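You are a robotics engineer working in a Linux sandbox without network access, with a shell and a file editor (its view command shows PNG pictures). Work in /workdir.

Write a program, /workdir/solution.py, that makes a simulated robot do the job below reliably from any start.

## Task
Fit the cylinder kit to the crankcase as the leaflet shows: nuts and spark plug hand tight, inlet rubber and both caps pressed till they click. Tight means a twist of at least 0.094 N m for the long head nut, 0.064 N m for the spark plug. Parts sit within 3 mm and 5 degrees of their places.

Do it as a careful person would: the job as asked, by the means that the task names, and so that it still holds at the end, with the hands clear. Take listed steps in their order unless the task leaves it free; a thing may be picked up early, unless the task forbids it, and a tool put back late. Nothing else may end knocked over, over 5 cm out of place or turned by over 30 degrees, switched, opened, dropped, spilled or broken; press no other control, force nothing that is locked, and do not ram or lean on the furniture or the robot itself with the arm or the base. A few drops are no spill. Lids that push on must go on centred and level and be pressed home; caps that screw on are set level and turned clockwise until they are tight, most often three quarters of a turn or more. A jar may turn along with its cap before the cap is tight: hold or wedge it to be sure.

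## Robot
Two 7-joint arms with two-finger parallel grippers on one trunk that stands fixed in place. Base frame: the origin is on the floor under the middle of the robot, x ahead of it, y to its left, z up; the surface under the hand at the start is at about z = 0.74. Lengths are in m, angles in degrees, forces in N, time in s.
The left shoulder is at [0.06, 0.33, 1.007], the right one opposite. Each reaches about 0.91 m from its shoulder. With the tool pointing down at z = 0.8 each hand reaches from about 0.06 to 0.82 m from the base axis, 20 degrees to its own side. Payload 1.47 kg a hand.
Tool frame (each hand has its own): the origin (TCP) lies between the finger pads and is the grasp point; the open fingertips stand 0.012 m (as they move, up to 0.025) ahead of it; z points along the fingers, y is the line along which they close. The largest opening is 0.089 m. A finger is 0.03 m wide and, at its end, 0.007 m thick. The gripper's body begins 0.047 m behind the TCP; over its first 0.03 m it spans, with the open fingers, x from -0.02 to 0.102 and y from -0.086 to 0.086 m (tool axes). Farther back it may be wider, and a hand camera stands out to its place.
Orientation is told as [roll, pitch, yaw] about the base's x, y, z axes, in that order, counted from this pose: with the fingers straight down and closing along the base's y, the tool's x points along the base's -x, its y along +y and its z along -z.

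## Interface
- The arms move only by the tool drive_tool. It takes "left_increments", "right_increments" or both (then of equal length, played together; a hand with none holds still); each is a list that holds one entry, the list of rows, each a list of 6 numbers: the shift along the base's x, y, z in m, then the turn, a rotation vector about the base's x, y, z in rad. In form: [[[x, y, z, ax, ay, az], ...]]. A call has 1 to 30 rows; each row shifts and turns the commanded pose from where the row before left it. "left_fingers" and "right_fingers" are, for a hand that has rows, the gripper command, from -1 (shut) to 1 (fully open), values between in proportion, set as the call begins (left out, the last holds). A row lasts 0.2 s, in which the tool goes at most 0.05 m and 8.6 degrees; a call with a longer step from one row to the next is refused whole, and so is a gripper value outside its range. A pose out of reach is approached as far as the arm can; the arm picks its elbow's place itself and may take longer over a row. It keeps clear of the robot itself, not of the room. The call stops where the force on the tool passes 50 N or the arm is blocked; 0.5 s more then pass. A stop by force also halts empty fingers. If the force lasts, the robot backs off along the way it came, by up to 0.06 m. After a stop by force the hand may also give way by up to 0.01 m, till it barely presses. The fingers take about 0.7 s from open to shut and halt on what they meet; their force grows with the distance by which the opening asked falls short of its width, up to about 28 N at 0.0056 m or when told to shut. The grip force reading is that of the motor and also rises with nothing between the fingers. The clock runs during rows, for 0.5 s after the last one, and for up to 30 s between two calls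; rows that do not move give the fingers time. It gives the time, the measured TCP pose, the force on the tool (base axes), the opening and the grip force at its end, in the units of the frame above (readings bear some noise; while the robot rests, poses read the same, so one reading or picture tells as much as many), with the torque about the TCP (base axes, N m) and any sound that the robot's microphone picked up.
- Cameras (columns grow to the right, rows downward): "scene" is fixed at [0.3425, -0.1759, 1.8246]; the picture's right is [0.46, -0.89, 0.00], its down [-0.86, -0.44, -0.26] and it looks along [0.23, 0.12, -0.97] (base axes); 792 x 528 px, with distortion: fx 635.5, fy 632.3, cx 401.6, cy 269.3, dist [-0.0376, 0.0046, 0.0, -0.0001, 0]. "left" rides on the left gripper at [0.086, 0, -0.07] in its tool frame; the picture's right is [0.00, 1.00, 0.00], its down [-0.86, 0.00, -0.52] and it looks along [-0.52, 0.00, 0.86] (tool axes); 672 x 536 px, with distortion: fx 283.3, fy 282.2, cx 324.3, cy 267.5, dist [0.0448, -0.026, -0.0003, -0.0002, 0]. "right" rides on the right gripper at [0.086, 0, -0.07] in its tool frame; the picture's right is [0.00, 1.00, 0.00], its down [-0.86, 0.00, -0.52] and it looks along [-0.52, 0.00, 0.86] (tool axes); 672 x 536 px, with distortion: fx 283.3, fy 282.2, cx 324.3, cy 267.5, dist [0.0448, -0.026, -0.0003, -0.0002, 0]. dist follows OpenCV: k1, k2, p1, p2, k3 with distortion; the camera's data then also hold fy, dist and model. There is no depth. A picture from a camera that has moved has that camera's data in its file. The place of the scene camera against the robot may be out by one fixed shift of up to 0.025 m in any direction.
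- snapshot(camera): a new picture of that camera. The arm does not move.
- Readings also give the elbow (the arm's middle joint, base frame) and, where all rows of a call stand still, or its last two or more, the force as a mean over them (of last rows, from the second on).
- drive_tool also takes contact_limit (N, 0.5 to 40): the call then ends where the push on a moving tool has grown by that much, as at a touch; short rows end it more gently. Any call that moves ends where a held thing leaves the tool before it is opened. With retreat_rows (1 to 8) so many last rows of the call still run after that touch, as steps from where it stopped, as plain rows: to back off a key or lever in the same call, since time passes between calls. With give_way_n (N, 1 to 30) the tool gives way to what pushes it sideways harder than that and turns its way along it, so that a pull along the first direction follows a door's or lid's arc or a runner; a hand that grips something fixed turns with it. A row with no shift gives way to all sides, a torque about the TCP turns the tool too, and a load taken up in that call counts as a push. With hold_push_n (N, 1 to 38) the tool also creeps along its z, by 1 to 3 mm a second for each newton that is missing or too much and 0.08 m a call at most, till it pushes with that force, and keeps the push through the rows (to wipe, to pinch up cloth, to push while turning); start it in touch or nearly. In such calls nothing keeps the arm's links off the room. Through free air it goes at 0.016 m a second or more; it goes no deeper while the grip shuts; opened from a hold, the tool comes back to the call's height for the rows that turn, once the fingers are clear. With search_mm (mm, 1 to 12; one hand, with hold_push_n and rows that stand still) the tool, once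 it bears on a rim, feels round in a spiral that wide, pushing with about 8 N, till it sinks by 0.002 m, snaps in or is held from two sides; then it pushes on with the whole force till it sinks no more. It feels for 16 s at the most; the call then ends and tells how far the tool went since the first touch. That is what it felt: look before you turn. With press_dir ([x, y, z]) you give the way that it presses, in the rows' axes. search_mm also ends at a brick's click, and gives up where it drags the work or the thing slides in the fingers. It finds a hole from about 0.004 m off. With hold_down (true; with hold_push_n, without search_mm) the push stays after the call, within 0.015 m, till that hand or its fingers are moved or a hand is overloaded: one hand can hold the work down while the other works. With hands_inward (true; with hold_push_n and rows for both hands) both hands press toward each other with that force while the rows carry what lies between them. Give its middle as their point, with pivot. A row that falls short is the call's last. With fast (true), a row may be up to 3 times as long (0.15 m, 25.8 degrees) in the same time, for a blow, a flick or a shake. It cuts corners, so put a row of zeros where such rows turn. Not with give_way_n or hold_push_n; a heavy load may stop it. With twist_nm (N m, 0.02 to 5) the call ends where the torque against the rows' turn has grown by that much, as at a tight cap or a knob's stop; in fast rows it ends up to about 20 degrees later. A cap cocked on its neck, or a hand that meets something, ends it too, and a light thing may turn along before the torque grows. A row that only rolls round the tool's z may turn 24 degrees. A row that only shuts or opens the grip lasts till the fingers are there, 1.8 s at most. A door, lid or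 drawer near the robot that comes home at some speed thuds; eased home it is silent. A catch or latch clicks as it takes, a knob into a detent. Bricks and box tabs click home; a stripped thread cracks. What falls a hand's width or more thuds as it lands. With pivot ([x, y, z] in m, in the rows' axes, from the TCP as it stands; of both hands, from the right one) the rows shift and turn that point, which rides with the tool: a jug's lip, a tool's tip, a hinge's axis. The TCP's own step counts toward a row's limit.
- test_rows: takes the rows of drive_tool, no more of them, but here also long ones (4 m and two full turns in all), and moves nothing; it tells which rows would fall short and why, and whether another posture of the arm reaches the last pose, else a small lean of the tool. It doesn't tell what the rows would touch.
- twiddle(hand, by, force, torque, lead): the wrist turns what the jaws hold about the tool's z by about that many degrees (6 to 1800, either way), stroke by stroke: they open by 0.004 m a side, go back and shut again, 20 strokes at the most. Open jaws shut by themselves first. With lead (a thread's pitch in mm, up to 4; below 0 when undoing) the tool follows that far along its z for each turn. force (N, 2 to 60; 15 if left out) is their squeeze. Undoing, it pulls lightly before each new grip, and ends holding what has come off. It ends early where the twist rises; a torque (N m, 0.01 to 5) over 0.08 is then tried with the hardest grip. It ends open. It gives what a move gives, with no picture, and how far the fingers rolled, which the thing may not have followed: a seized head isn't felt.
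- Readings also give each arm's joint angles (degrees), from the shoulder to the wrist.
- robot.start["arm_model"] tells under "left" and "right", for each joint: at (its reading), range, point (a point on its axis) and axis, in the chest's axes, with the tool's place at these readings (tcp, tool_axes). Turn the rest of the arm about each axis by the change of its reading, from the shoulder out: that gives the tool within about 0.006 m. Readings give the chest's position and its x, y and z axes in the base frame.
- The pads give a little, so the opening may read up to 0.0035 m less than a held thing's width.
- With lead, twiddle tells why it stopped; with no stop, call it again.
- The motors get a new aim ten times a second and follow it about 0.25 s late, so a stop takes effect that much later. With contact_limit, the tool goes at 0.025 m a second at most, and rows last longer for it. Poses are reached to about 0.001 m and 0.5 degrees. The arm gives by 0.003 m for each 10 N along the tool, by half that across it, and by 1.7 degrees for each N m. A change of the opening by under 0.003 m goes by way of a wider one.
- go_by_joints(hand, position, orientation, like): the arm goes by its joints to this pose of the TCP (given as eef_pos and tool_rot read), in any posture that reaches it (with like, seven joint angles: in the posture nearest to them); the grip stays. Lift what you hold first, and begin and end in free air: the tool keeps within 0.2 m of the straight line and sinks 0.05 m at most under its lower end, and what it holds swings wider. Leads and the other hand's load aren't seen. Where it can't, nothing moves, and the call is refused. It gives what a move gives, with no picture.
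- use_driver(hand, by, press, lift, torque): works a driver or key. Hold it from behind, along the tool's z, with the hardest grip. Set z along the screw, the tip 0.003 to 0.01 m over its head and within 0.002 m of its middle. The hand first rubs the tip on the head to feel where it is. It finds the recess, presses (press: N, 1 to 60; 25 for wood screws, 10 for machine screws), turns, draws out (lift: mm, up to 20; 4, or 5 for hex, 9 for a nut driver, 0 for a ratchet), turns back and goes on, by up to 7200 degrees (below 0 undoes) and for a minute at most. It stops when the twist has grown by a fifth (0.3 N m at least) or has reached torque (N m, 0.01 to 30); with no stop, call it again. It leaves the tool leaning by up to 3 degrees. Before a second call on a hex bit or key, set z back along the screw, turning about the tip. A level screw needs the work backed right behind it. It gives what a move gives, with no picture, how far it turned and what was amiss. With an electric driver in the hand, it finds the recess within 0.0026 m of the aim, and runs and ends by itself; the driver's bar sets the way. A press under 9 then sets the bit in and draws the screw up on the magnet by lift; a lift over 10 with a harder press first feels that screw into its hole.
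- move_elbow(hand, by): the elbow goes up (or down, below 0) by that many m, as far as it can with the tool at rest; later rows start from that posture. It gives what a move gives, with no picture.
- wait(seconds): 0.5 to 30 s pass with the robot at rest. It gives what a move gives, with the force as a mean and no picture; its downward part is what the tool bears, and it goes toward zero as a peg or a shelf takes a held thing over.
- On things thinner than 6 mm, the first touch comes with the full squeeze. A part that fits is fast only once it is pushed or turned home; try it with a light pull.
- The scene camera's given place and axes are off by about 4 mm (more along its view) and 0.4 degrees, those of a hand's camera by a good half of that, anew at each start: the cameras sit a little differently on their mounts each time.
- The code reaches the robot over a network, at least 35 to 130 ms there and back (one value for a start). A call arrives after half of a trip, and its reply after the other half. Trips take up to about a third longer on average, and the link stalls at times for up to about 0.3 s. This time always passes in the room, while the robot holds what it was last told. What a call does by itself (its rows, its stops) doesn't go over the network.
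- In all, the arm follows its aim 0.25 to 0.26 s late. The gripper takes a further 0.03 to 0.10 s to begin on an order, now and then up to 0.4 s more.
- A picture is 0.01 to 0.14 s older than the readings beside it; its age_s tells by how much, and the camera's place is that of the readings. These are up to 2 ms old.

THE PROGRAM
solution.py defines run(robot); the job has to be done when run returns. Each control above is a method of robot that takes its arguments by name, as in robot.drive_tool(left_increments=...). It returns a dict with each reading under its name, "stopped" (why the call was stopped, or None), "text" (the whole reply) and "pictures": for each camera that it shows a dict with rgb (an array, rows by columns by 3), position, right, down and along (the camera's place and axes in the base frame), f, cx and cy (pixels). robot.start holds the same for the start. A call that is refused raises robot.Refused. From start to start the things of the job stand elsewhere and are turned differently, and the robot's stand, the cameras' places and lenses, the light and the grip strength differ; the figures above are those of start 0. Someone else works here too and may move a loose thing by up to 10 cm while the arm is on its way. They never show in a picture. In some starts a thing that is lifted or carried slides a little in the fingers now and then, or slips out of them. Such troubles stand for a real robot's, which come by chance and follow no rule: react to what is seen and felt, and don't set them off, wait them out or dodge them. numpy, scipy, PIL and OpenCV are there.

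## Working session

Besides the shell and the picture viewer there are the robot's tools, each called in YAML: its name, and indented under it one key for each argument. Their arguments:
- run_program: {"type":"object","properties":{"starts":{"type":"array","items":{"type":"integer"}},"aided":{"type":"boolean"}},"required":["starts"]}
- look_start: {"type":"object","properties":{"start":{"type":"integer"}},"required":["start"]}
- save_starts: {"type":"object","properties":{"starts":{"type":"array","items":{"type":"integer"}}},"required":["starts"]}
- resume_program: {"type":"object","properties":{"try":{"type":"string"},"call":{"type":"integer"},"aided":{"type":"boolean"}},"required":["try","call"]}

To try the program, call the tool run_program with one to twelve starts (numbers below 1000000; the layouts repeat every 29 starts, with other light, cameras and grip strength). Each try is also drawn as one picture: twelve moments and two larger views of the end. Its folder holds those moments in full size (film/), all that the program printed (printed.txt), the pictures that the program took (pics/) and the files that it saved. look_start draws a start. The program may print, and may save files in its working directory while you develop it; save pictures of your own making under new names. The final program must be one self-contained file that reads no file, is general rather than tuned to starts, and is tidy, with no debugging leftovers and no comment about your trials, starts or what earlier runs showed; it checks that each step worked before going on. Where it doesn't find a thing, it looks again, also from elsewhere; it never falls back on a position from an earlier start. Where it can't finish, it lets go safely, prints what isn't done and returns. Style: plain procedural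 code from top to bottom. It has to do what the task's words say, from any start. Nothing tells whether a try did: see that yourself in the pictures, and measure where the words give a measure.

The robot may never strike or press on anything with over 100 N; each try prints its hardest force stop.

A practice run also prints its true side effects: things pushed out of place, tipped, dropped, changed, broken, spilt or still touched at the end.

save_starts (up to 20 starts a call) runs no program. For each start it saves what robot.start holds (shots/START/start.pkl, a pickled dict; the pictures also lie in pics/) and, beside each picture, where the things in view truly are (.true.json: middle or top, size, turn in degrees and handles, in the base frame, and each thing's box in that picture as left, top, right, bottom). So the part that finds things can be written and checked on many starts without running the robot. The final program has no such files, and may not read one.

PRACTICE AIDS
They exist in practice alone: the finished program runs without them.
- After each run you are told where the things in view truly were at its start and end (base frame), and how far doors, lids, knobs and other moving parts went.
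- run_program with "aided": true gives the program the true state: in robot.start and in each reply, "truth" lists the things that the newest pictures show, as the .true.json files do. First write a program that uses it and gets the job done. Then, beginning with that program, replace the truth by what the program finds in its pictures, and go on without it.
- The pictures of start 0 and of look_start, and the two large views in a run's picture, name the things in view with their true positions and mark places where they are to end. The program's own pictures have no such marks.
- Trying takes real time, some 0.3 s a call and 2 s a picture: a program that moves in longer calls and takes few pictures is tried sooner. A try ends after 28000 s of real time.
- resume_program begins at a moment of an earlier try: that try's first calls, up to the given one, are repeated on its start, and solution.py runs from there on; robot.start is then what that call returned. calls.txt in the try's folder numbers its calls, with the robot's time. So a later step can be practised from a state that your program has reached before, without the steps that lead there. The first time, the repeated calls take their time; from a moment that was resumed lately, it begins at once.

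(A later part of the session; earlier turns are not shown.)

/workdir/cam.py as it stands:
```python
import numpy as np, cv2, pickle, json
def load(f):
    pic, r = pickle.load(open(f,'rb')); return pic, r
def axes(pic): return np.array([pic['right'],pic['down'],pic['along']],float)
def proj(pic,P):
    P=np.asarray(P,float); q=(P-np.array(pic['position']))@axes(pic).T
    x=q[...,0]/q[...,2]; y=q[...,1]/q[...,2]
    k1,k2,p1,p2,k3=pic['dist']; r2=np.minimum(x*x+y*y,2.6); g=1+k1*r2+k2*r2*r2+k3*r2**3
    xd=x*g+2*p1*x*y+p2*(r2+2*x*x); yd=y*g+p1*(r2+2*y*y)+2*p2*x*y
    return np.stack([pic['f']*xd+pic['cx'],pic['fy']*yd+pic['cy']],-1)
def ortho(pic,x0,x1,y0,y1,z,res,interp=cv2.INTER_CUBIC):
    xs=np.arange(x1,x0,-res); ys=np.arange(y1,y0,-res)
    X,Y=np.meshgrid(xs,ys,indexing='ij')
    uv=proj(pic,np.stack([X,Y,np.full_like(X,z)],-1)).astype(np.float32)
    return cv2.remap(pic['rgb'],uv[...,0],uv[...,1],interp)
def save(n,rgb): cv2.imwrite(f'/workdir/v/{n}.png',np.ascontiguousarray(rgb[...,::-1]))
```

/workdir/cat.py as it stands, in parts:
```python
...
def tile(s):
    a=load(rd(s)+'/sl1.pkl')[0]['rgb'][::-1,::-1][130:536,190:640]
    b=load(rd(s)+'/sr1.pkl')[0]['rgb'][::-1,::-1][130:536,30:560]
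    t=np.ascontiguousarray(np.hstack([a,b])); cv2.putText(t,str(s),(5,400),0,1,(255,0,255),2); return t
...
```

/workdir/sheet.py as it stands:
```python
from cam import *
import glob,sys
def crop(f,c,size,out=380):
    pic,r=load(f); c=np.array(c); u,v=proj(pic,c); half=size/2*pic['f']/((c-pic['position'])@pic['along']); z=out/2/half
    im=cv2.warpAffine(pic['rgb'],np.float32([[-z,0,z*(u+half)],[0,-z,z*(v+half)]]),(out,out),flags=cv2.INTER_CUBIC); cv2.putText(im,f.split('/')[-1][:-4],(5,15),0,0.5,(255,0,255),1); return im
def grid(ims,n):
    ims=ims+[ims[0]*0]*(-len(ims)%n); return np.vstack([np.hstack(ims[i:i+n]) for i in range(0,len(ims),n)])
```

View /workdir/v/a.png

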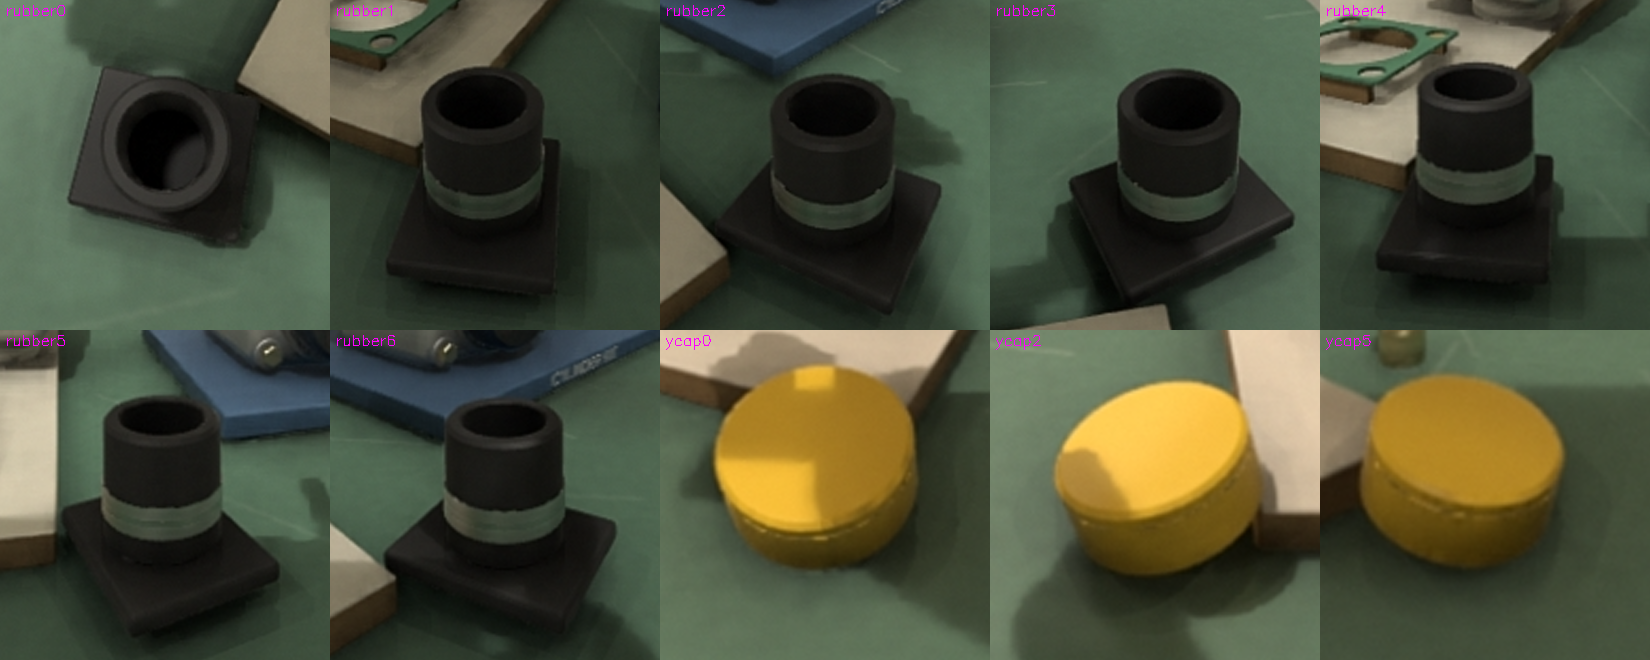

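View /workdir/v/b.png

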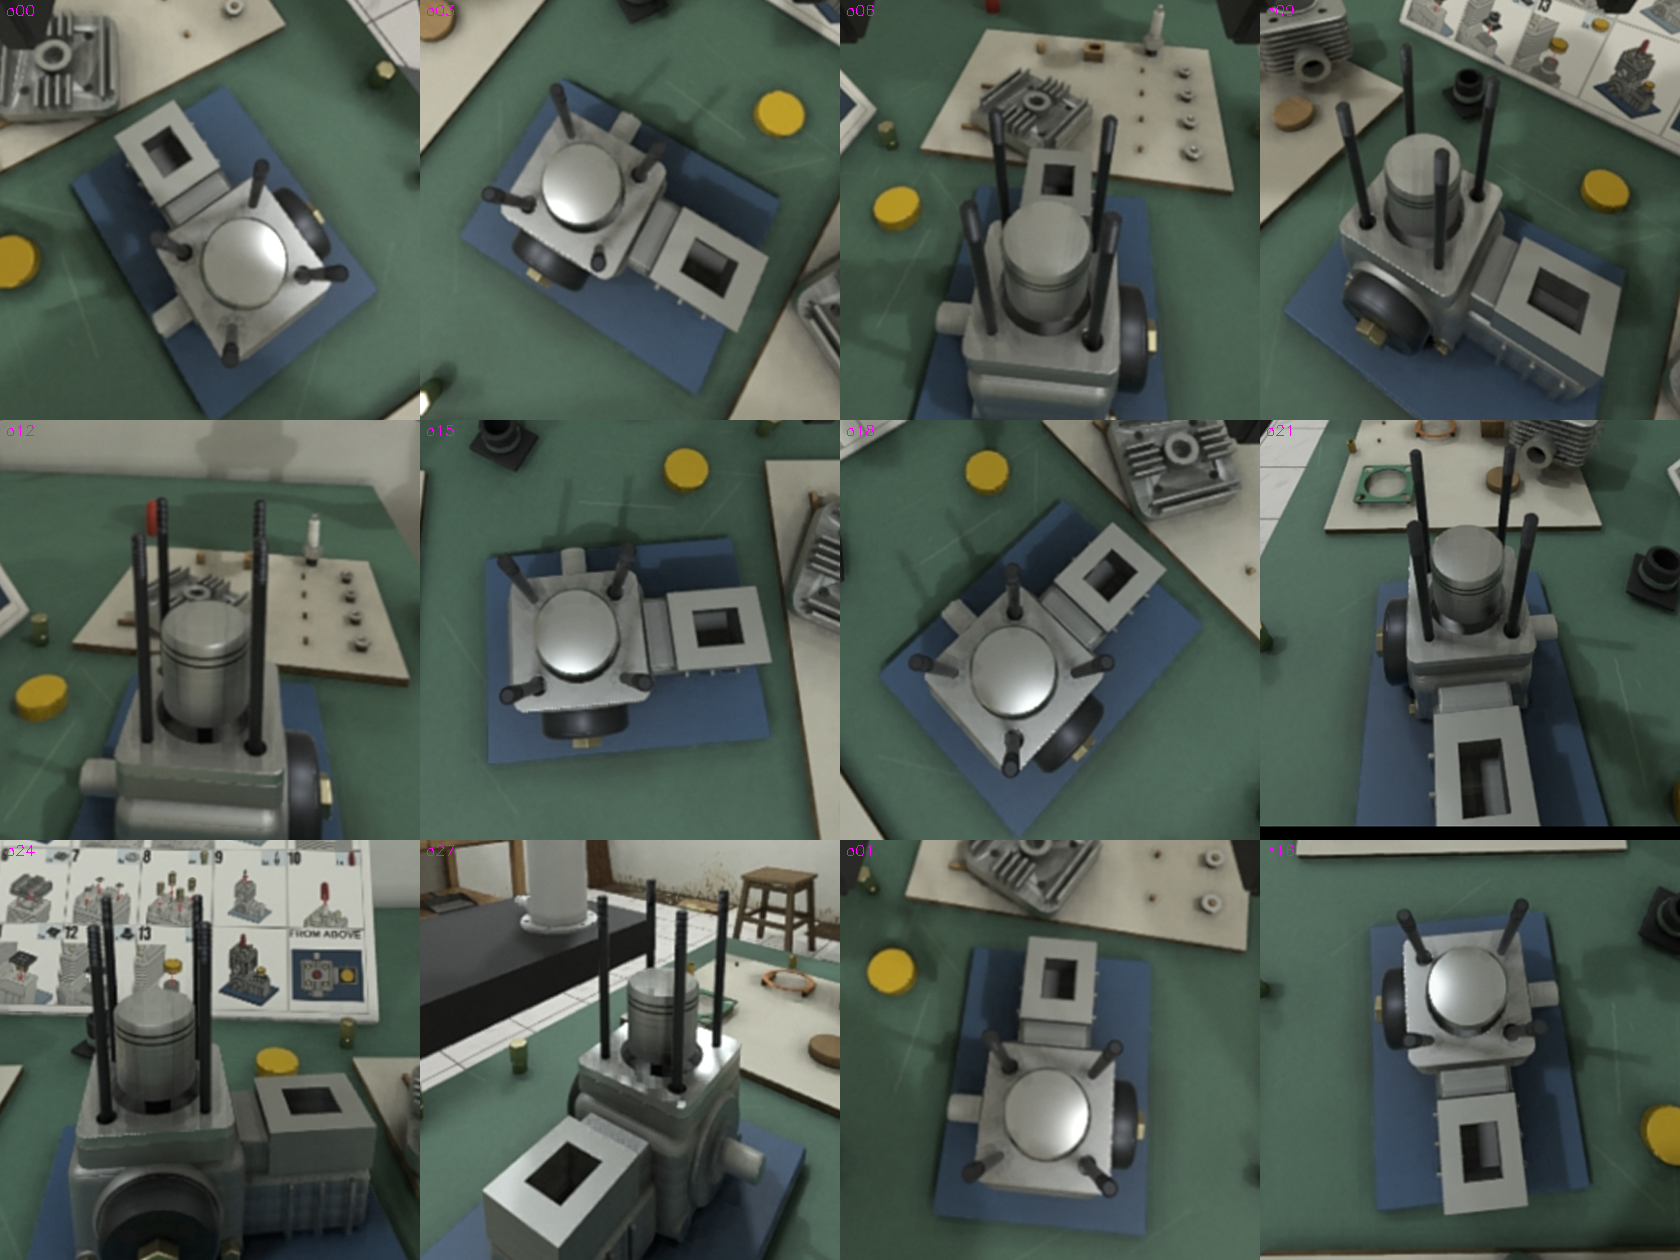

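```bash
mkdir -p /workdir/src && cd /workdir && cat > src/a_geom.py <<'EOF'
from types import SimpleNamespace as Record

import cv2
import numpy as np
from scipy.spatial.transform import Rotation

MM = 0.001
X, Y, Z = np.eye(3)


# ---------------------------------------------------------------- poses

def unit(v):
    return v / np.maximum(np.linalg.norm(v, axis=-1, keepdims=True), 1e-12)


def dot(a, b):
    return (a * b).sum(-1)


def turn(axis, degrees):
    return Rotation.from_rotvec(np.radians(degrees) * unit(np.asarray(axis, float))).as_matrix()


def pose(position=(0, 0, 0), axes=np.eye(3)):
    T = np.eye(4)
    T[:3, :3], T[:3, 3] = axes, position
    return T


def inverse(T):
    return pose(-T[:3, :3].T @ T[:3, 3], T[:3, :3].T)


def carry(T, points):
    return np.asarray(points) @ T[:3, :3].T + T[:3, 3]


def shifted(T, by):
    return pose(T[:3, 3] + by, T[:3, :3])


def nudged(T, step):
    """T shifted by step[:3] and turned about its origin by the rotation vector step[3:]."""
    return pose(T[:3, 3] + step[:3], Rotation.from_rotvec(step[3:]).as_matrix() @ T[:3, :3])


def difference(T, start):
    """The step for which nudged(start, step) is T."""
    spin = Rotation.from_matrix(T[:3, :3] @ start[:3, :3].T).as_rotvec()
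    return np.r_[T[:3, 3] - start[:3, 3], spin]


def angle(a, b):
    return np.degrees(np.arccos(np.clip(dot(unit(a), unit(b)), -1, 1)))


def heading(v):
    return np.degrees(np.arctan2(v[..., 1], v[..., 0]))


def wrap(degrees, period=360):
    return (degrees + period / 2) % period - period / 2


# ---------------------------------------------------------------- shapes (sizes in mm)

def circle(diameter, x=0, y=0):
    n = 16 if diameter < 12 else 24 if diameter < 30 else 40
    a = 2 * np.pi * (np.arange(n) + 0.5) / n
    return diameter / (1 + np.cos(np.pi / n)) * np.c_[np.cos(a), np.sin(a)] + [x, y]


def hexagon(across_flats):
    a = np.radians(np.arange(0, 360, 60))
    return across_flats / np.sqrt(3) * np.c_[np.cos(a), np.sin(a)]


def oblong(length, width, x=0, y=0, corner=0):
    n = 5 if corner else 1
    a = np.radians((np.arange(4)[:, None] * 90 + np.linspace(0, 90, n)).ravel())
    signs = np.repeat([[1, 1], [-1, 1], [-1, -1], [1, -1]], n, 0)
    return signs * [length / 2 - corner, width / 2 - corner] + corner * np.c_[np.cos(a), np.sin(a)] + [x, y]


def edge_points(a, b, n0, n1, sharp):
    """Points along the edges a-b, each with its direction and the normals of the faces that meet there."""
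    counts = np.ceil(np.linalg.norm(b - a, axis=1) / (2.03 * MM)).astype(int)
    i = np.repeat(np.arange(len(a)), counts)
    along = (np.arange(len(i)) - (np.cumsum(counts) - counts)[i] + 0.5) / counts[i]
    return np.c_[a[i] + along[:, None] * (b - a)[i], unit(b - a)[i], n0[i], n1[i], sharp[i]]


def solid(*levels, creases=True):
    """A body through convex outlines, given as outline, height, outline, height... from below."""
    rings = MM * np.array([np.c_[o, np.full(len(o), z)] for o, z in zip(levels[::2], levels[1::2])])
    ahead = np.roll(rings, -1, 1)
    sides = unit(np.cross(ahead[1:] - rings[:-1], rings[1:] - ahead[:-1]))
    faces = np.concatenate([0 * sides[:1] - Z, sides, 0 * sides[:1] + Z])
    a, b, n0, n1 = (np.concatenate([u.reshape(-1, 3), v.reshape(-1, 3)]) for u, v in (
        (rings, rings[:-1]), (ahead, rings[1:]), (faces[:-1], sides), (faces[1:], np.roll(sides, 1, 1))))
    hulls = [np.vstack([np.c_[n, dot(n, low)], [0, 0, -1, -low[0, 2]], [0, 0, 1, high[0, 2]]])
             for n, low, high in zip(sides, rings, rings[1:]) if high[0, 2] > low[0, 2]]
    return Record(edges=edge_points(a, b, n0, n1, creases & (angle(n0, n1) > 40)), hulls=hulls,
                  corners=rings.reshape(-1, 3))


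def prism(outline, low, high, creases=True):
    return solid(outline, low, outline, high, creases=creases)


def turned(*profile, creases=True):
    """A round body, given as diameter, height, diameter, height... from below."""
    outline = circle(max(profile[::2])) / max(profile[::2])
    return solid(*[v if i % 2 else v * outline for i, v in enumerate(profile)], creases=creases)


def rim(outline, height, facing=1):
    """The edge of a hole in a face that looks up (or down)."""
    a = MM * np.c_[outline, np.full(len(outline), height)]
    n = 0 * a + facing * Z
    return Record(edges=edge_points(a, np.roll(a, -1, 0), n, n, np.ones(len(a))), hulls=[], corners=a)


def placed(shape, T):
    R, p = T[:3, :3], T[:3, 3]
    edges = shape.edges.copy()
    edges[:, :12] = (edges[:, :12].reshape(-1, 4, 3) @ R.T).reshape(-1, 12)
    edges[:, :3] += p
    hulls = [np.c_[h[:, :3] @ R.T, h[:, 3] + h[:, :3] @ R.T @ p] for h in shape.hulls]
    return Record(edges=edges, hulls=hulls, corners=carry(T, shape.corners))


def joined(*shapes):
    return Record(edges=np.vstack([s.edges for s in shapes]), hulls=[h for s in shapes for h in s.hulls],
                  corners=np.vstack([s.corners for s in shapes]))


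def hidden(points, eye, hulls, skin=0.2 * MM):
    """Which points one of the convex hulls hides from the eye."""
    if not hulls or not len(points):
        return np.zeros(len(points), bool)
    planes = np.vstack(hulls).astype(np.float32)
    starts = np.cumsum([0] + [len(h) for h in hulls[:-1]])
    here = planes[:, :3] @ points.T.astype(np.float32) - planes[:, 3:] + np.float32(skin)
    there = planes[:, :3] @ np.float32(eye)[:, None] - planes[:, 3:] + np.float32(skin)
    rise = there - here
    crossing = -here / np.where(rise == 0, np.float32(1e-12), rise)
    enter = np.maximum.reduceat(np.where(rise < 0, crossing, 0), starts)
    leave = np.minimum.reduceat(np.where(rise >= 0, crossing, 1), starts)
    return (enter < leave).any(0)
EOF
cat > src/c_fit.py <<'EOF'
# ---------------------------------------------------------------- pictures

CAMERA_MOUNT = pose([0.086, 0, -0.07], turn(Y, -31.16) @ turn(Z, 90))
MOUNT_ERROR = {'left': np.eye(4), 'right': np.eye(4)}


def make_view(picture, hand):
    rgb = picture['rgb'].astype(np.float32)
    tone = cv2.GaussianBlur(np.log(rgb + 25), (0, 0), 0.7)
    slopes = [cv2.Scharr(tone, cv2.CV_32F, dx, 1 - dx, scale=1 / 32) for dx in (1, 0)]
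    axes = Rotation.from_matrix(np.array([picture[k] for k in ('right', 'down', 'along')]).T).as_matrix()
    return Record(hand=hand, rgb=rgb, slopes=slopes, given=pose(picture['position'], axes), screens=[],
                  focal=np.array([picture['f'], picture['fy']]), centre=np.array([picture['cx'], picture['cy']]),
                  dist=np.array(picture['dist']))


def camera(view):
    return view.given @ MOUNT_ERROR[view.hand]


def pixels(view, points):
    """Where points, given in the camera's own axes, fall in the picture."""
    x, y = (points[..., i] / np.maximum(points[..., 2], 0.01) for i in (0, 1))
    k1, k2, p1, p2, k3 = view.dist
    r2 = np.minimum(x * x + y * y, 2.6)
    gain = 1 + r2 * (k1 + r2 * (k2 + r2 * k3))
    return view.centre + view.focal * np.stack([x * gain + 2 * p1 * x * y + p2 * (r2 + 2 * x * x),
                                                y * gain + 2 * p2 * x * y + p1 * (r2 + 2 * y * y)], -1)


def project(view, points):
    return pixels(view, carry(inverse(camera(view)), points))


def sight_lines(view, uv):
    K = np.array([[view.focal[0], 0, view.centre[0]], [0, view.focal[1], view.centre[1]], [0, 0, 1]])
    xy = cv2.undistortPoints(np.reshape(uv, (-1, 1, 2)).astype(float), K, view.dist)[:, 0]
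    return unit(np.c_[xy, np.ones(len(xy))]) @ camera(view)[:3, :3].T


def in_picture(view, uv, margin=4):
    return ((uv > margin) & (uv < np.array(view.rgb.shape[1::-1]) - 1 - margin)).all(-1)


def sample(image, uv):
    uv = uv.astype(np.float32)
    return cv2.remap(image, uv[..., 0], uv[..., 1], cv2.INTER_LINEAR, borderMode=cv2.BORDER_REPLICATE)


def visible_edges(shape, T, view, screens=(), most=700):
    """Row numbers of the shape's edge points that show in the view."""
    eye = camera(view)[:3, 3]
    own_eye = carry(inverse(T), eye)
    e = shape.edges
    sight = own_eye - e[:, :3]
    front0, front1 = dot(sight, e[:, 6:9]) > 0, dot(sight, e[:, 9:12]) > 0
    rows = np.flatnonzero((front0 != front1) | (front0 & (e[:, 12] > 0)))
    rows = rows[np.abs(dot(unit(sight[rows]), e[rows, 3:6])) < 0.985]
    rows = rows[in_picture(view, project(view, carry(T, e[rows, :3])))]
    if len(rows) > most:
        rows = rows[np.random.default_rng(0).permutation(len(rows))[:most]]
    rows = rows[~hidden(e[rows, :3], own_eye, shape.hulls)]
    return rows[~hidden(carry(T, e[rows, :3]), eye, [*view.screens, *screens])]


def match_edges(view, edges, T, spread):
    """For each edge point: its place before the camera, its normal in the picture,
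    how many pixels along that normal the best edge lies, and how well that one fits."""
    seen = inverse(camera(view)) @ T
    points = carry(seen, edges[:, :3])
    uv = pixels(view, points)
    along = unit(pixels(view, points + 0.1 * MM * edges[:, 3:6] @ seen[:3, :3].T) - uv)
    normal = np.c_[-along[:, 1], along[:, 0]]
    reach = int(2.5 * spread + 2)
    steps = np.arange(-reach, reach + 1.0)
    gx, gy = (sample(s, uv[:, None] + steps[:, None] * normal[:, None]) for s in view.slopes)
    nx, ny = normal.T.astype(np.float32)[:, :, None, None]
    across, aside = gx * nx + gy * ny, gx * ny - gy * nx
    strength, slant = (np.sqrt(np.einsum('ijk,ijk->ij', g, g)) for g in (across, aside))
    before, middle, after = strength[:, :-2], strength[:, 1:-1], strength[:, 2:]
    offset = steps[1:-1] + 0.5 * (before - after) / np.minimum(before + after - 2 * middle, -1e-6)
    clear = np.maximum(middle - 1.5 * slant[:, 1:-1], 0) * (middle >= before) * (middle > after)
    merit = clear ** 2 / (clear ** 2 + 0.04 ** 2) * np.exp(-0.5 * (offset / spread) ** 2)
    best = np.arange(len(edges)), merit.argmax(1)
    return points, normal, np.where(merit[best] > 0, offset[best], 0), merit[best]


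def fit(shape, T, views, slack, spreads=(4, 3, 2, 1.5, 1, 1, 1), screens=(), calibrate=False, most=700):
    """Moves the shape from T until its edges lie on those in the views. slack is how far it may
    plausibly go along and about each axis (mm, degrees). Gives the pose and the share of edges found."""
    start, hand = T, views[0].hand
    stiffness = np.r_[slack, [3, 3, 3, 0.4, 0.4, 0.4] if calibrate else []] * np.tile(
        np.repeat([MM, np.radians(1)], 3), 1 + calibrate)
    stiffness = np.diag(stiffness ** -2.0)
    for i, spread in enumerate(spreads):
        if i % 3 == 0:
            shown = [shape.edges[visible_edges(shape, T, v, screens, most)] for v in views]
        H, merits = stiffness.copy(), [np.zeros(1)]
        g = -H @ np.r_[difference(T, start), difference(MOUNT_ERROR[hand], np.eye(4)) if calibrate else []]
        for view, edges in zip(views, shown):
            if len(edges):
                points, normal, offset, merit = match_edges(view, edges, T, spread)
                pull = normal * view.focal / points[:, 2:]
                pull = np.c_[pull, -dot(pull, points[:, :2]) / points[:, 2]]
                world = pull @ camera(view)[:3, :3].T
                J = np.c_[world, np.cross(edges[:, :3] @ T[:3, :3].T, world)]
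                if calibrate:
                    J = np.c_[J, -pull, -np.cross(points, pull)]
                weighted = J.T * merit / (2 + spread ** 2)
                H += weighted @ J
                g += weighted @ offset
                merits.append(merit)
        step = np.linalg.solve(H, g)
        T = nudged(T, step[:6])
        if calibrate:
            MOUNT_ERROR[hand] = nudged(MOUNT_ERROR[hand], step[6:])
    merits = np.concatenate(merits)
    return T, merits.sum() / max(len(merits), 20)
EOF
cat > dev.py <<'EOF'
# development helpers: exec the src pieces into this namespace
import glob,pickle,os,time,sys
for _f in sorted(glob.glob('/workdir/src/[a-y]_*.py')): exec(compile(open(_f).read(),_f,'exec'))
np.set_printoptions(precision=4,suppress=True,linewidth=200)
def V(f,hand=None):
    pic,r=pickle.load(open(f,'rb')); h=hand or r.get('hand') or ('left' if 'sl' in f else 'right')
    v=make_view(pic,h); v.r=r; v.name=f.split('/')[-1][:-4]
    if 'gripper_hulls' in globals(): v.screens=gripper_hulls(v.given@inverse(CAMERA_MOUNT),r[h+'_width'])
    return v
def save(n,rgb): cv2.imwrite(f'/workdir/v/{n}.png',np.ascontiguousarray(rgb[...,::-1]))
def grid(ims,n):
    ims=ims+[ims[0]*0]*(-len(ims)%n); return np.vstack([np.hstack(ims[i:i+n]) for i in range(0,len(ims),n)])
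def overlay(v,items,c,size,out=400,screens=(),gain=1.0,flip=True,label=''):
    c=np.array(c,float); u,w=project(v,c); half=size/2*v.focal[0]/carry(inverse(camera(v)),c)[2]; z=out/2/half
    A=np.float32([[-z,0,z*(u+half)],[0,-z,z*(w+half)]])
    im=cv2.warpAffine(np.clip(255*(v.rgb/255)**(1/gain),0,255).astype(np.uint8),A,(out,out),flags=cv2.INTER_CUBIC)
    for sh,T in items:
        e=sh.edges[visible_edges(sh,T,v,screens,most=3000)]
        if not len(e): continue
        _,_,off,m=match_edges(v,e,T,1.0)
        uv=project(v,carry(T,e[:,:3]))@A[:,:2].T+A[:,2]
        for p,k in zip(uv,m): cv2.circle(im,tuple(np.round(p*4).astype(int)),3,(0,255,255) if k>0.4 else (255,0,255),-1,cv2.LINE_AA,2)
    cv2.putText(im,getattr(v,'name','')+label,(5,15),0,0.5,(255,255,0),1); return im
def measure(build,par,free,T,views,slack,spreads=(3,2,2,1.5,1.5,1,1,1,1),calibrate=False,screens=(),prior=3.0):
    """joint fit of pose, named sizes and (optionally) mount errors"""
    par=dict(par); p0=dict(par); start=T; hands=sorted({v.hand for v in views}) if calibrate else []
    n=6+len(free)+6*len(hands)
    sig=np.r_[np.array(slack)*np.repeat([MM,np.radians(1)],3),[prior]*len(free),([3*MM]*3+[np.radians(.4)]*3)*len(hands)]
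    for sp in spreads:
        sh=build(Record(**par)); D=[(build(Record(**{**par,k:par[k]+1e-5})).edges[:,:3]-sh.edges[:,:3])/1e-5 for k in free]
        H=np.diag(sig**-2.); g=-H@np.concatenate([difference(T,start),[par[k]-p0[k] for k in free]]+[difference(MOUNT_ERROR[h],np.eye(4)) for h in hands]); ms=[];os_=[]
        for v in views:
            rows=visible_edges(sh,T,v,screens,most=1500); e=sh.edges[rows]
            if not len(e): continue
            pts,nm,off,m=match_edges(v,e,T,sp); pull=nm*v.focal/pts[:,2:]; pull=np.c_[pull,-dot(pull,pts[:,:2])/pts[:,2]]
            w=pull@camera(v)[:3,:3].T; J=np.zeros((len(e),n)); J[:,:3]=w; J[:,3:6]=np.cross(e[:,:3]@T[:3,:3].T,w)
            for i,d in enumerate(D): J[:,6+i]=dot(d[rows]@T[:3,:3].T,w)
            if hands:
                i=6+len(free)+6*hands.index(v.hand); J[:,i:i+6]=np.c_[-pull,-np.cross(pts,pull)]
            W=J.T*m/(2+sp**2); H+=W@J; g+=W@off; ms.append(m); os_.append(off)
        s=np.linalg.solve(H,g); T=nudged(T,s[:6])
        for i,k in enumerate(free): par[k]+=s[6+i]
        for i,h in enumerate(hands): MOUNT_ERROR[h]=nudged(MOUNT_ERROR[h],s[6+len(free)+6*i:][:6])
    sd=np.sqrt(np.diag(np.linalg.inv(H))); m=np.concatenate(ms); o=np.concatenate(os_)
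    print('score %.2f rms %.2f'%(m.mean(),np.sqrt((m*o*o).sum()/m.sum())),show(T),' '.join(f'{k}={par[k]:.2f}'+(f'(±{sd[6+i]:.1f})' if sd[6+i]>0.15 else '') for i,k in enumerate(free)))
    for h in hands: print(h,'mount',difference(MOUNT_ERROR[h],np.eye(4))*np.repeat([1000,57.3],3))
    return par,T
def show(T): return 'pos %s yaw %.1f tilt %.1f'%(np.round(T[:3,3]*1000,1),heading(T[:3,0]),angle(T[:3,2],Z))
EOF
cat > m1.py <<'EOF'
from dev import *
def build(p):
    st=[placed(turned(p.sd,0,p.sd,p.sh-p.ch,p.sd-2*p.ch,p.sh,creases=False),pose([sx*p.sx*MM,sy*p.sy*MM,0])) for sx in(1,-1) for sy in(1,-1)]
    return joined(*st,turned(p.pd,p.p0,p.pd,p.ph),rim(circle(p.bd),0),
      prism(oblong(p.dx,p.dy,corner=p.dc),p.d0,0), *[rim(circle(p.cd,s*p.sx,s*p.sy),0) for s in(1,-1)],
      prism(oblong(p.ix,p.iy,p.ic),p.i0,p.iz), rim(oblong(p.hx,p.hy,p.hc),p.iz),
      prism(oblong(p.px,p.py,p.pc),p.pz-10,p.pz),
      prism(oblong(66,60),-75,-12,creases=False).__class__(edges=np.zeros((0,13)),hulls=prism(oblong(76,66),-75,-12).hulls+prism(oblong(70,46,70),-75,-24).hulls+placed(turned(56,0,56,50),pose([0,0,-0.042],turn(X,90))).hulls,corners=np.zeros((0,3))))
par=dict(sd=6,sh=100,ch=1,sx=22,sy=22,pd=40,p0=8,ph=42,bd=48,dx=68,dy=68,dc=5,d0=-10,cd=9.4,ix=56,iy=46,ic=76,i0=-24,iz=-4,hx=26,hy=20,hc=76,px=160,py=125,pc=30,pz=-76)
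vs=[V(f'runs/008_start20/o{k:02d}.pkl') for k in range(28)]
R=turn(Z,-85); T=pose(np.array([0.498,-0.004,0.826])-R@[0.03,0,0],R)
if __name__=='__main__':
    sh=build(Record(**par))
    save('a',grid([overlay(vs[k],[(sh,T)],(0.498,-0.004,0.84),0.22,520) for k in (1,15,9,12,24,27)],3))
EOF
python3 m1.py
```

```text
(no output)
```

View /workdir/v/a.png

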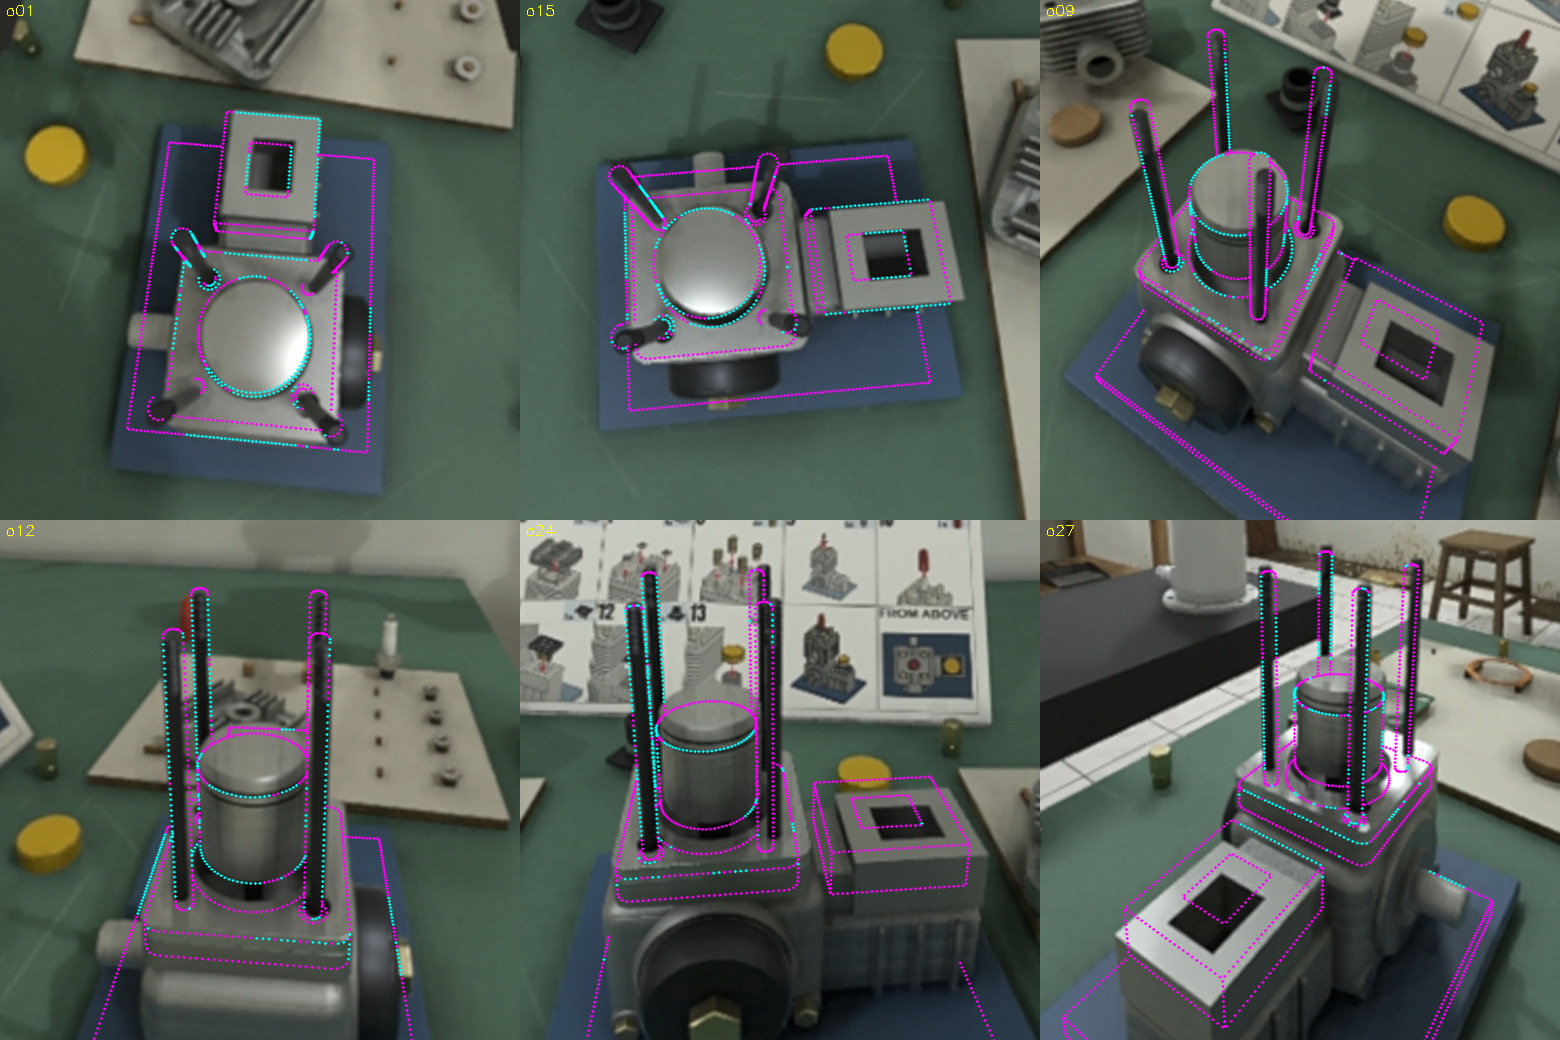

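```bash
cd /workdir && cat > m2.py <<'EOF'
from m1 import *
par.update(sx=23,sy=23,sh=98,ph=47,p0=10,dx=72,dy=70,ix=56,ic=86,hc=86,iz=-10,i0=-30,px=190,py=140,pc=30,pz=-74,hx=28,d0=-12)
t=time.time()
par,T=measure(build,par,list(par),T,vs,[5,5,5,.05,.05,2],spreads=(6,5,4,3,3,2,2,1.5,1,1,1),calibrate=True,prior=5)
print(time.time()-t)
pickle.dump((par,T,MOUNT_ERROR),open('m2.pkl','wb'))
sh=build(Record(**par))
save('a',grid([overlay(vs[k],[(sh,T)],(0.498,-0.004,0.84),0.22,520) for k in (1,15,9,12,24,27)],3))
EOF
python3 m2.py
```

```text
score 0.70 rms 0.51 pos [495.1  25.  832.2] yaw -85.1 tilt 0.1 sd=4.94 sh=93.56(±0.3) ch=0.19(±0.3) sx=23.07 sy=23.03 pd=37.77 p0=3.27(±0.2) ph=44.12 bd=46.95 dx=72.25 dy=70.84 dc=6.59(±0.2) d0=-17.12(±0.2) cd=9.22 ix=53.86 iy=44.45 ic=82.11 i0=-40.57(±0.3) iz=-15.84 hx=26.73 hy=20.73 hc=81.94 px=189.14(±0.3) py=139.60(±0.2) pc=27.89 pz=-80.40(±0.2)
left mount [-0.1734  2.4701 -0.1772 -0.0441  0.1569 -0.1485]
right mount [ 1.5956 -1.4265  3.6113  0.1209 -0.0739  0.048 ]
3.2937960624694824
```

View /workdir/v/a.png

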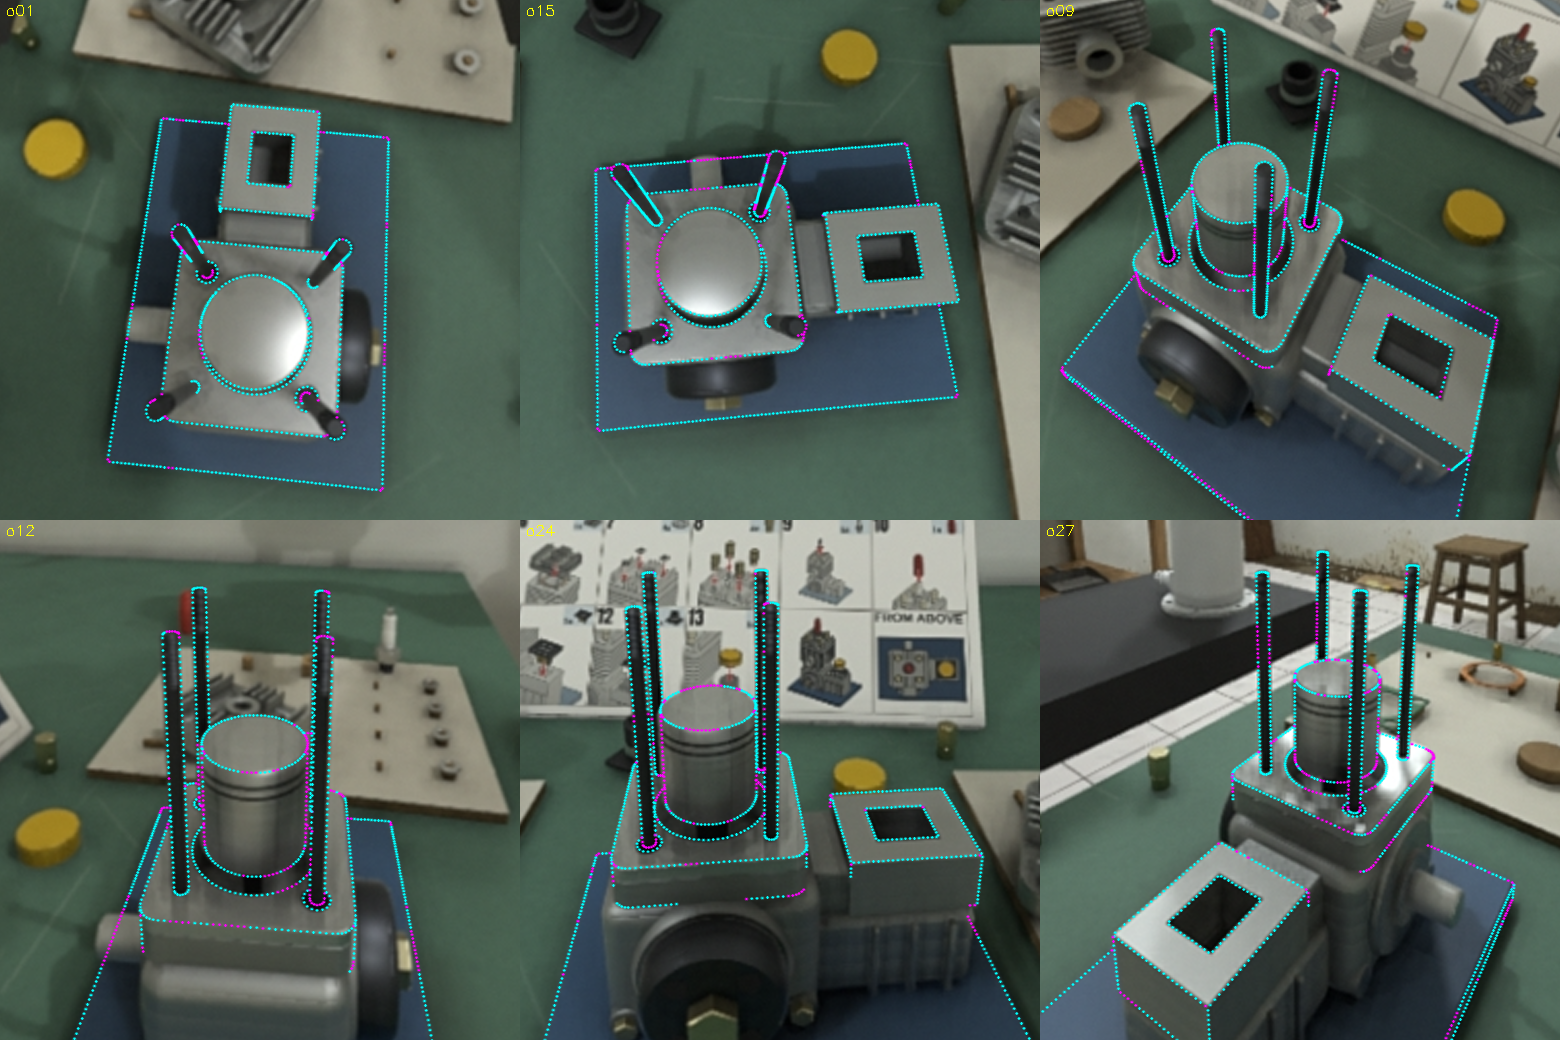

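```bash
cd /workdir && python3 - <<'EOF'
s=open('src/c_fit.py').read()
s=s.replace("""    tone = cv2.GaussianBlur(np.log(rgb + 25), (0, 0), 0.7)
    slopes = [cv2.Scharr(tone, cv2.CV_32F, dx, 1 - dx, scale=1 / 32) for dx in (1, 0)]
""","""    smooth, light = cv2.GaussianBlur(rgb, (0, 0), 0.7), cv2.GaussianBlur(rgb, (0, 0), 5) + 20
    slopes = [cv2.Scharr(smooth, cv2.CV_32F, dx, 1 - dx, scale=1 / 32) / light for dx in (1, 0)]
""")
open('src/c_fit.py','w').write(s)
EOF
python3 m2.py; python3 -c "
from sheet import *
D='runs/009_start20/'
ims=[crop(D+f'cylibarr{k}.pkl',(0.598,0.257,0.791),0.15,400) for k in (0,1,2,3)]+[crop(D+f'cylihead{k}.pkl',(0.543,-0.179,0.767),0.13,400) for k in range(4)]
import pickle
t=[t for t in pickle.load(open('runs/009_start6/truth.pkl','rb')).values() if 'barrel' in t['name']][0]; print(t)
ims+=[crop(f,t['centre'],0.15,400) for f in sorted(glob.glob('runs/009_start6/cylibarr*.pkl'))[:4]]
save('a',grid(ims,4))
"
```

```text
score 0.70 rms 0.49 pos [495.1  25.  832.2] yaw -85.1 tilt 0.1 sd=5.13 sh=93.79(±0.3) ch=0.38(±0.3) sx=23.08 sy=23.05 pd=37.57 p0=3.24(±0.2) ph=44.15 bd=47.11 dx=72.16 dy=70.72 dc=6.51(±0.2) d0=-17.24(±0.2) cd=9.50 ix=53.80 iy=44.34 ic=82.13 i0=-40.62(±0.3) iz=-15.82 hx=26.95 hy=20.95 hc=81.96 px=189.13(±0.3) py=139.55(±0.2) pc=27.91 pz=-80.44(±0.2)
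left mount [-0.1601  2.5274 -0.236  -0.0373  0.156  -0.1537]
right mount [ 1.5859 -1.3943  3.5516  0.1254 -0.0684  0.0417]
3.410123825073242
{'name': 'cylinder barrel', 'centre': [0.531, 0.5, 0.785], 'size': [0.09, 0.103, 0.084], 'yaw': -20.0, 'tilt': 90, 'foot_top_z': [0.74, 0.83]}
```

View /workdir/v/a.png

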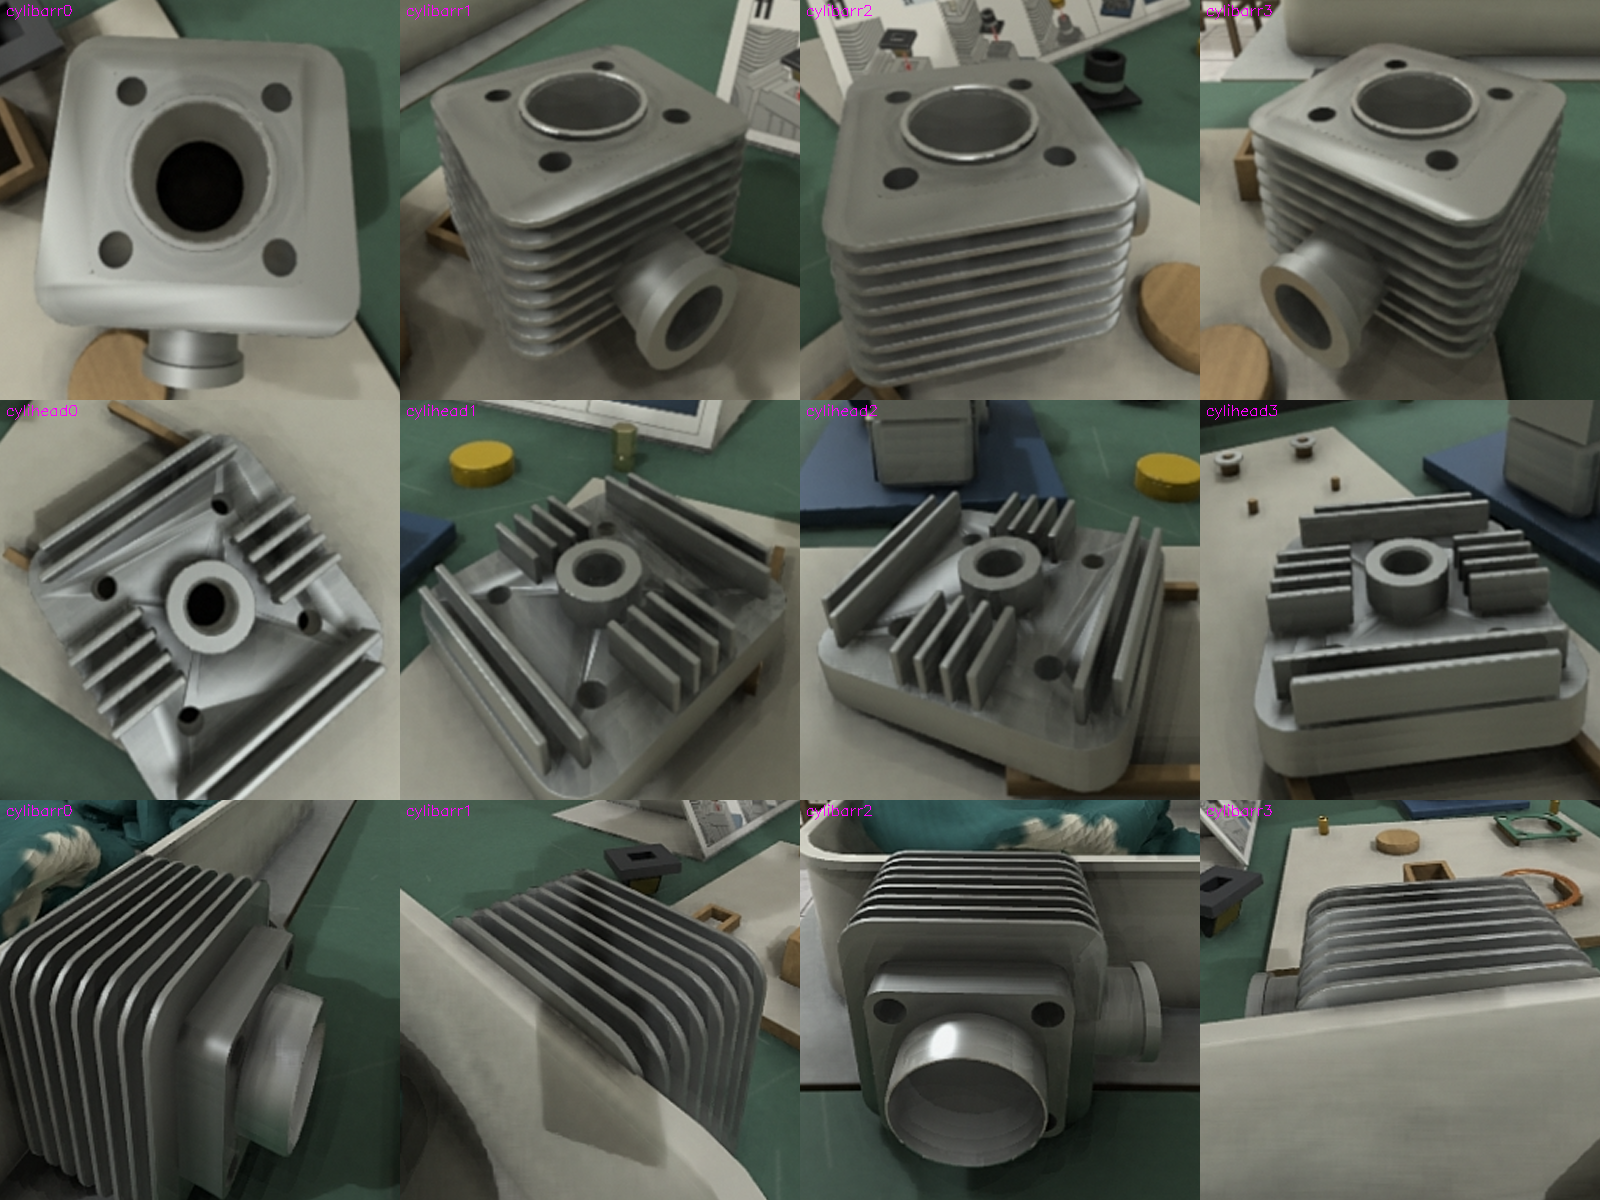

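```bash
cd /workdir && cat > m3.py <<'EOF'
from dev import *
MOUNT_ERROR.update(pickle.load(open('m2.pkl','rb'))[2])
D='runs/009_start20/'
def barrel(p):
    fins=[prism(oblong(p.fx,p.fy,0,p.fc,corner=p.fr),p.top-p.ft-i*p.fp,p.top-i*p.fp) for i in range(8)]
    ex=placed(joined(turned(p.e1,20,p.e1,p.el-p.ew,p.e2,p.el-p.ew,p.e2,p.el),rim(circle(p.eh),p.el)),pose([0,0,p.ez*MM],turn(X,90)))
    return joined(*fins,ex,prism(oblong(p.bx,p.by,corner=4),0,p.bt),prism(oblong(58,58),5,60,creases=False),turned(p.sd,p.s0,p.sd,0),turned(p.ld,p.top,p.ld,p.lt),rim(circle(p.li),p.lt),
       *[rim(circle(p.hd,a*p.hx,b*p.hy),p.top) for a in(1,-1) for b in(1,-1)],*[rim(circle(p.gd,a*23,b*23),0,-1) for a in(1,-1) for b in(1,-1)])
bp=dict(fx=89,fy=83,fc=0,fr=10,top=67,ft=2,fp=7,e1=30,e2=34,eh=22,el=61,ew=6,ez=34,bx=62,by=62,bt=9,sd=46,s0=-15,ld=44,li=40,lt=69,hd=9,hx=23,hy=23,gd=9.5)
def head(p):
    fins=[prism(oblong(p.ft,p.ly,s*x),p.pt,p.top) for s in(1,-1) for x in(p.l1,p.l2)]
    fins+=[prism(oblong(p.ft,p.s1-p.s0,s*x,t*(p.s1+p.s0)/2),p.pt,p.top) for s in(1,-1) for t in(1,-1) for x in(p.a1,p.a2)]
    return joined(*fins,prism(oblong(p.px,p.py,corner=p.pr),p.p0,p.pt),turned(p.bd,p.pt,p.bd,p.bt),rim(circle(p.bh),p.bt),*[rim(circle(p.hd,a*p.hx,b*p.hy),p.pt) for a in(1,-1) for b in(1,-1)])
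hp=dict(ft=2,ly=70,l1=34,l2=41,pt=13,p0=0,top=26,s0=15,s1=38,a1=3.5,a2=10.5,px=88,py=82,pr=10,bd=23,bt=24,bh=13,hd=7.5,hx=23,hy=23)
if __name__=='__main__':
    vb=[V(D+f'cylibarr{k}.pkl') for k in range(5)]; vh=[V(D+f'cylihead{k}.pkl') for k in range(4)]
    R=turn(Z,-32); T=pose(np.array([0.598,0.257,0.764])+R@[0,0.01,0],R)
    bp,T=measure(barrel,bp,[k for k in bp if k not in('top','s0','sd','bx','by','bt','gd')],T,vb,[3,3,3,1,1,3],spreads=(6,5,4,3,3,2,2,1.5,1,1,1))
    ims=[overlay(v,[(barrel(Record(**bp)),T)],(0.598,0.257,0.791),0.15,480) for v in vb[:3]]
    best=None
    sh=head(Record(**hp))
    for tx in(-8,0,8):
      for ty in(-8,0,8):
        R=turn(X,tx)@turn(Y,ty)@turn(Z,-24); T=pose(np.array([0.543,-0.179,0.767])-R@[0,0,0.013],R)
        T,s=fit(sh,T,vh,[3,3,3,5,5,3],spreads=(6,5,4,3,2,2,1.5,1,1))
        if best is None or s>best[0]: best=s,T
    hp,T=measure(head,hp,[k for k in hp if k not in('top',)],best[1],vh,[3,3,3,3,3,3],spreads=(4,4,3,3,2,2,1.5,1,1,1))
    ims+=[overlay(v,[(head(Record(**hp)),T)],(0.543,-0.179,0.767),0.13,480) for v in vh[:3]]
    save('a',grid(ims,3)); pickle.dump((bp,hp),open('m3.pkl','wb'))
EOF
python3 m3.py
```

```text
score 0.40 rms 0.65 pos [602.9 266.  763.1] yaw -32.3 tilt 0.2 fx=89.91 fy=84.27 fc=-0.08 fr=11.49(±0.2) ft=-0.03 fp=6.97 e1=31.68(±0.4) e2=32.45(±0.4) eh=26.99(±0.6) el=60.78 ew=4.43(±0.2) ez=29.89(±0.2) ld=40.30 li=40.31(±0.2) lt=69.56 hd=9.41(±0.2) hx=23.13 hy=23.16
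score 0.49 rms 0.72 pos [ 544.2 -178.2  754.1] yaw -24.2 tilt 6.9 ft=2.09 ly=71.49(±0.3) l1=34.98 l2=40.47 pt=14.48 p0=-0.16(±0.2) s0=17.10 s1=40.86 a1=3.69 a2=11.06 px=89.56 py=83.83(±0.2) pr=10.90(±0.3) bd=26.00(±0.2) bt=26.13 bh=15.37(±0.3) hd=7.49(±0.2) hx=23.27(±0.2) hy=23.24
```

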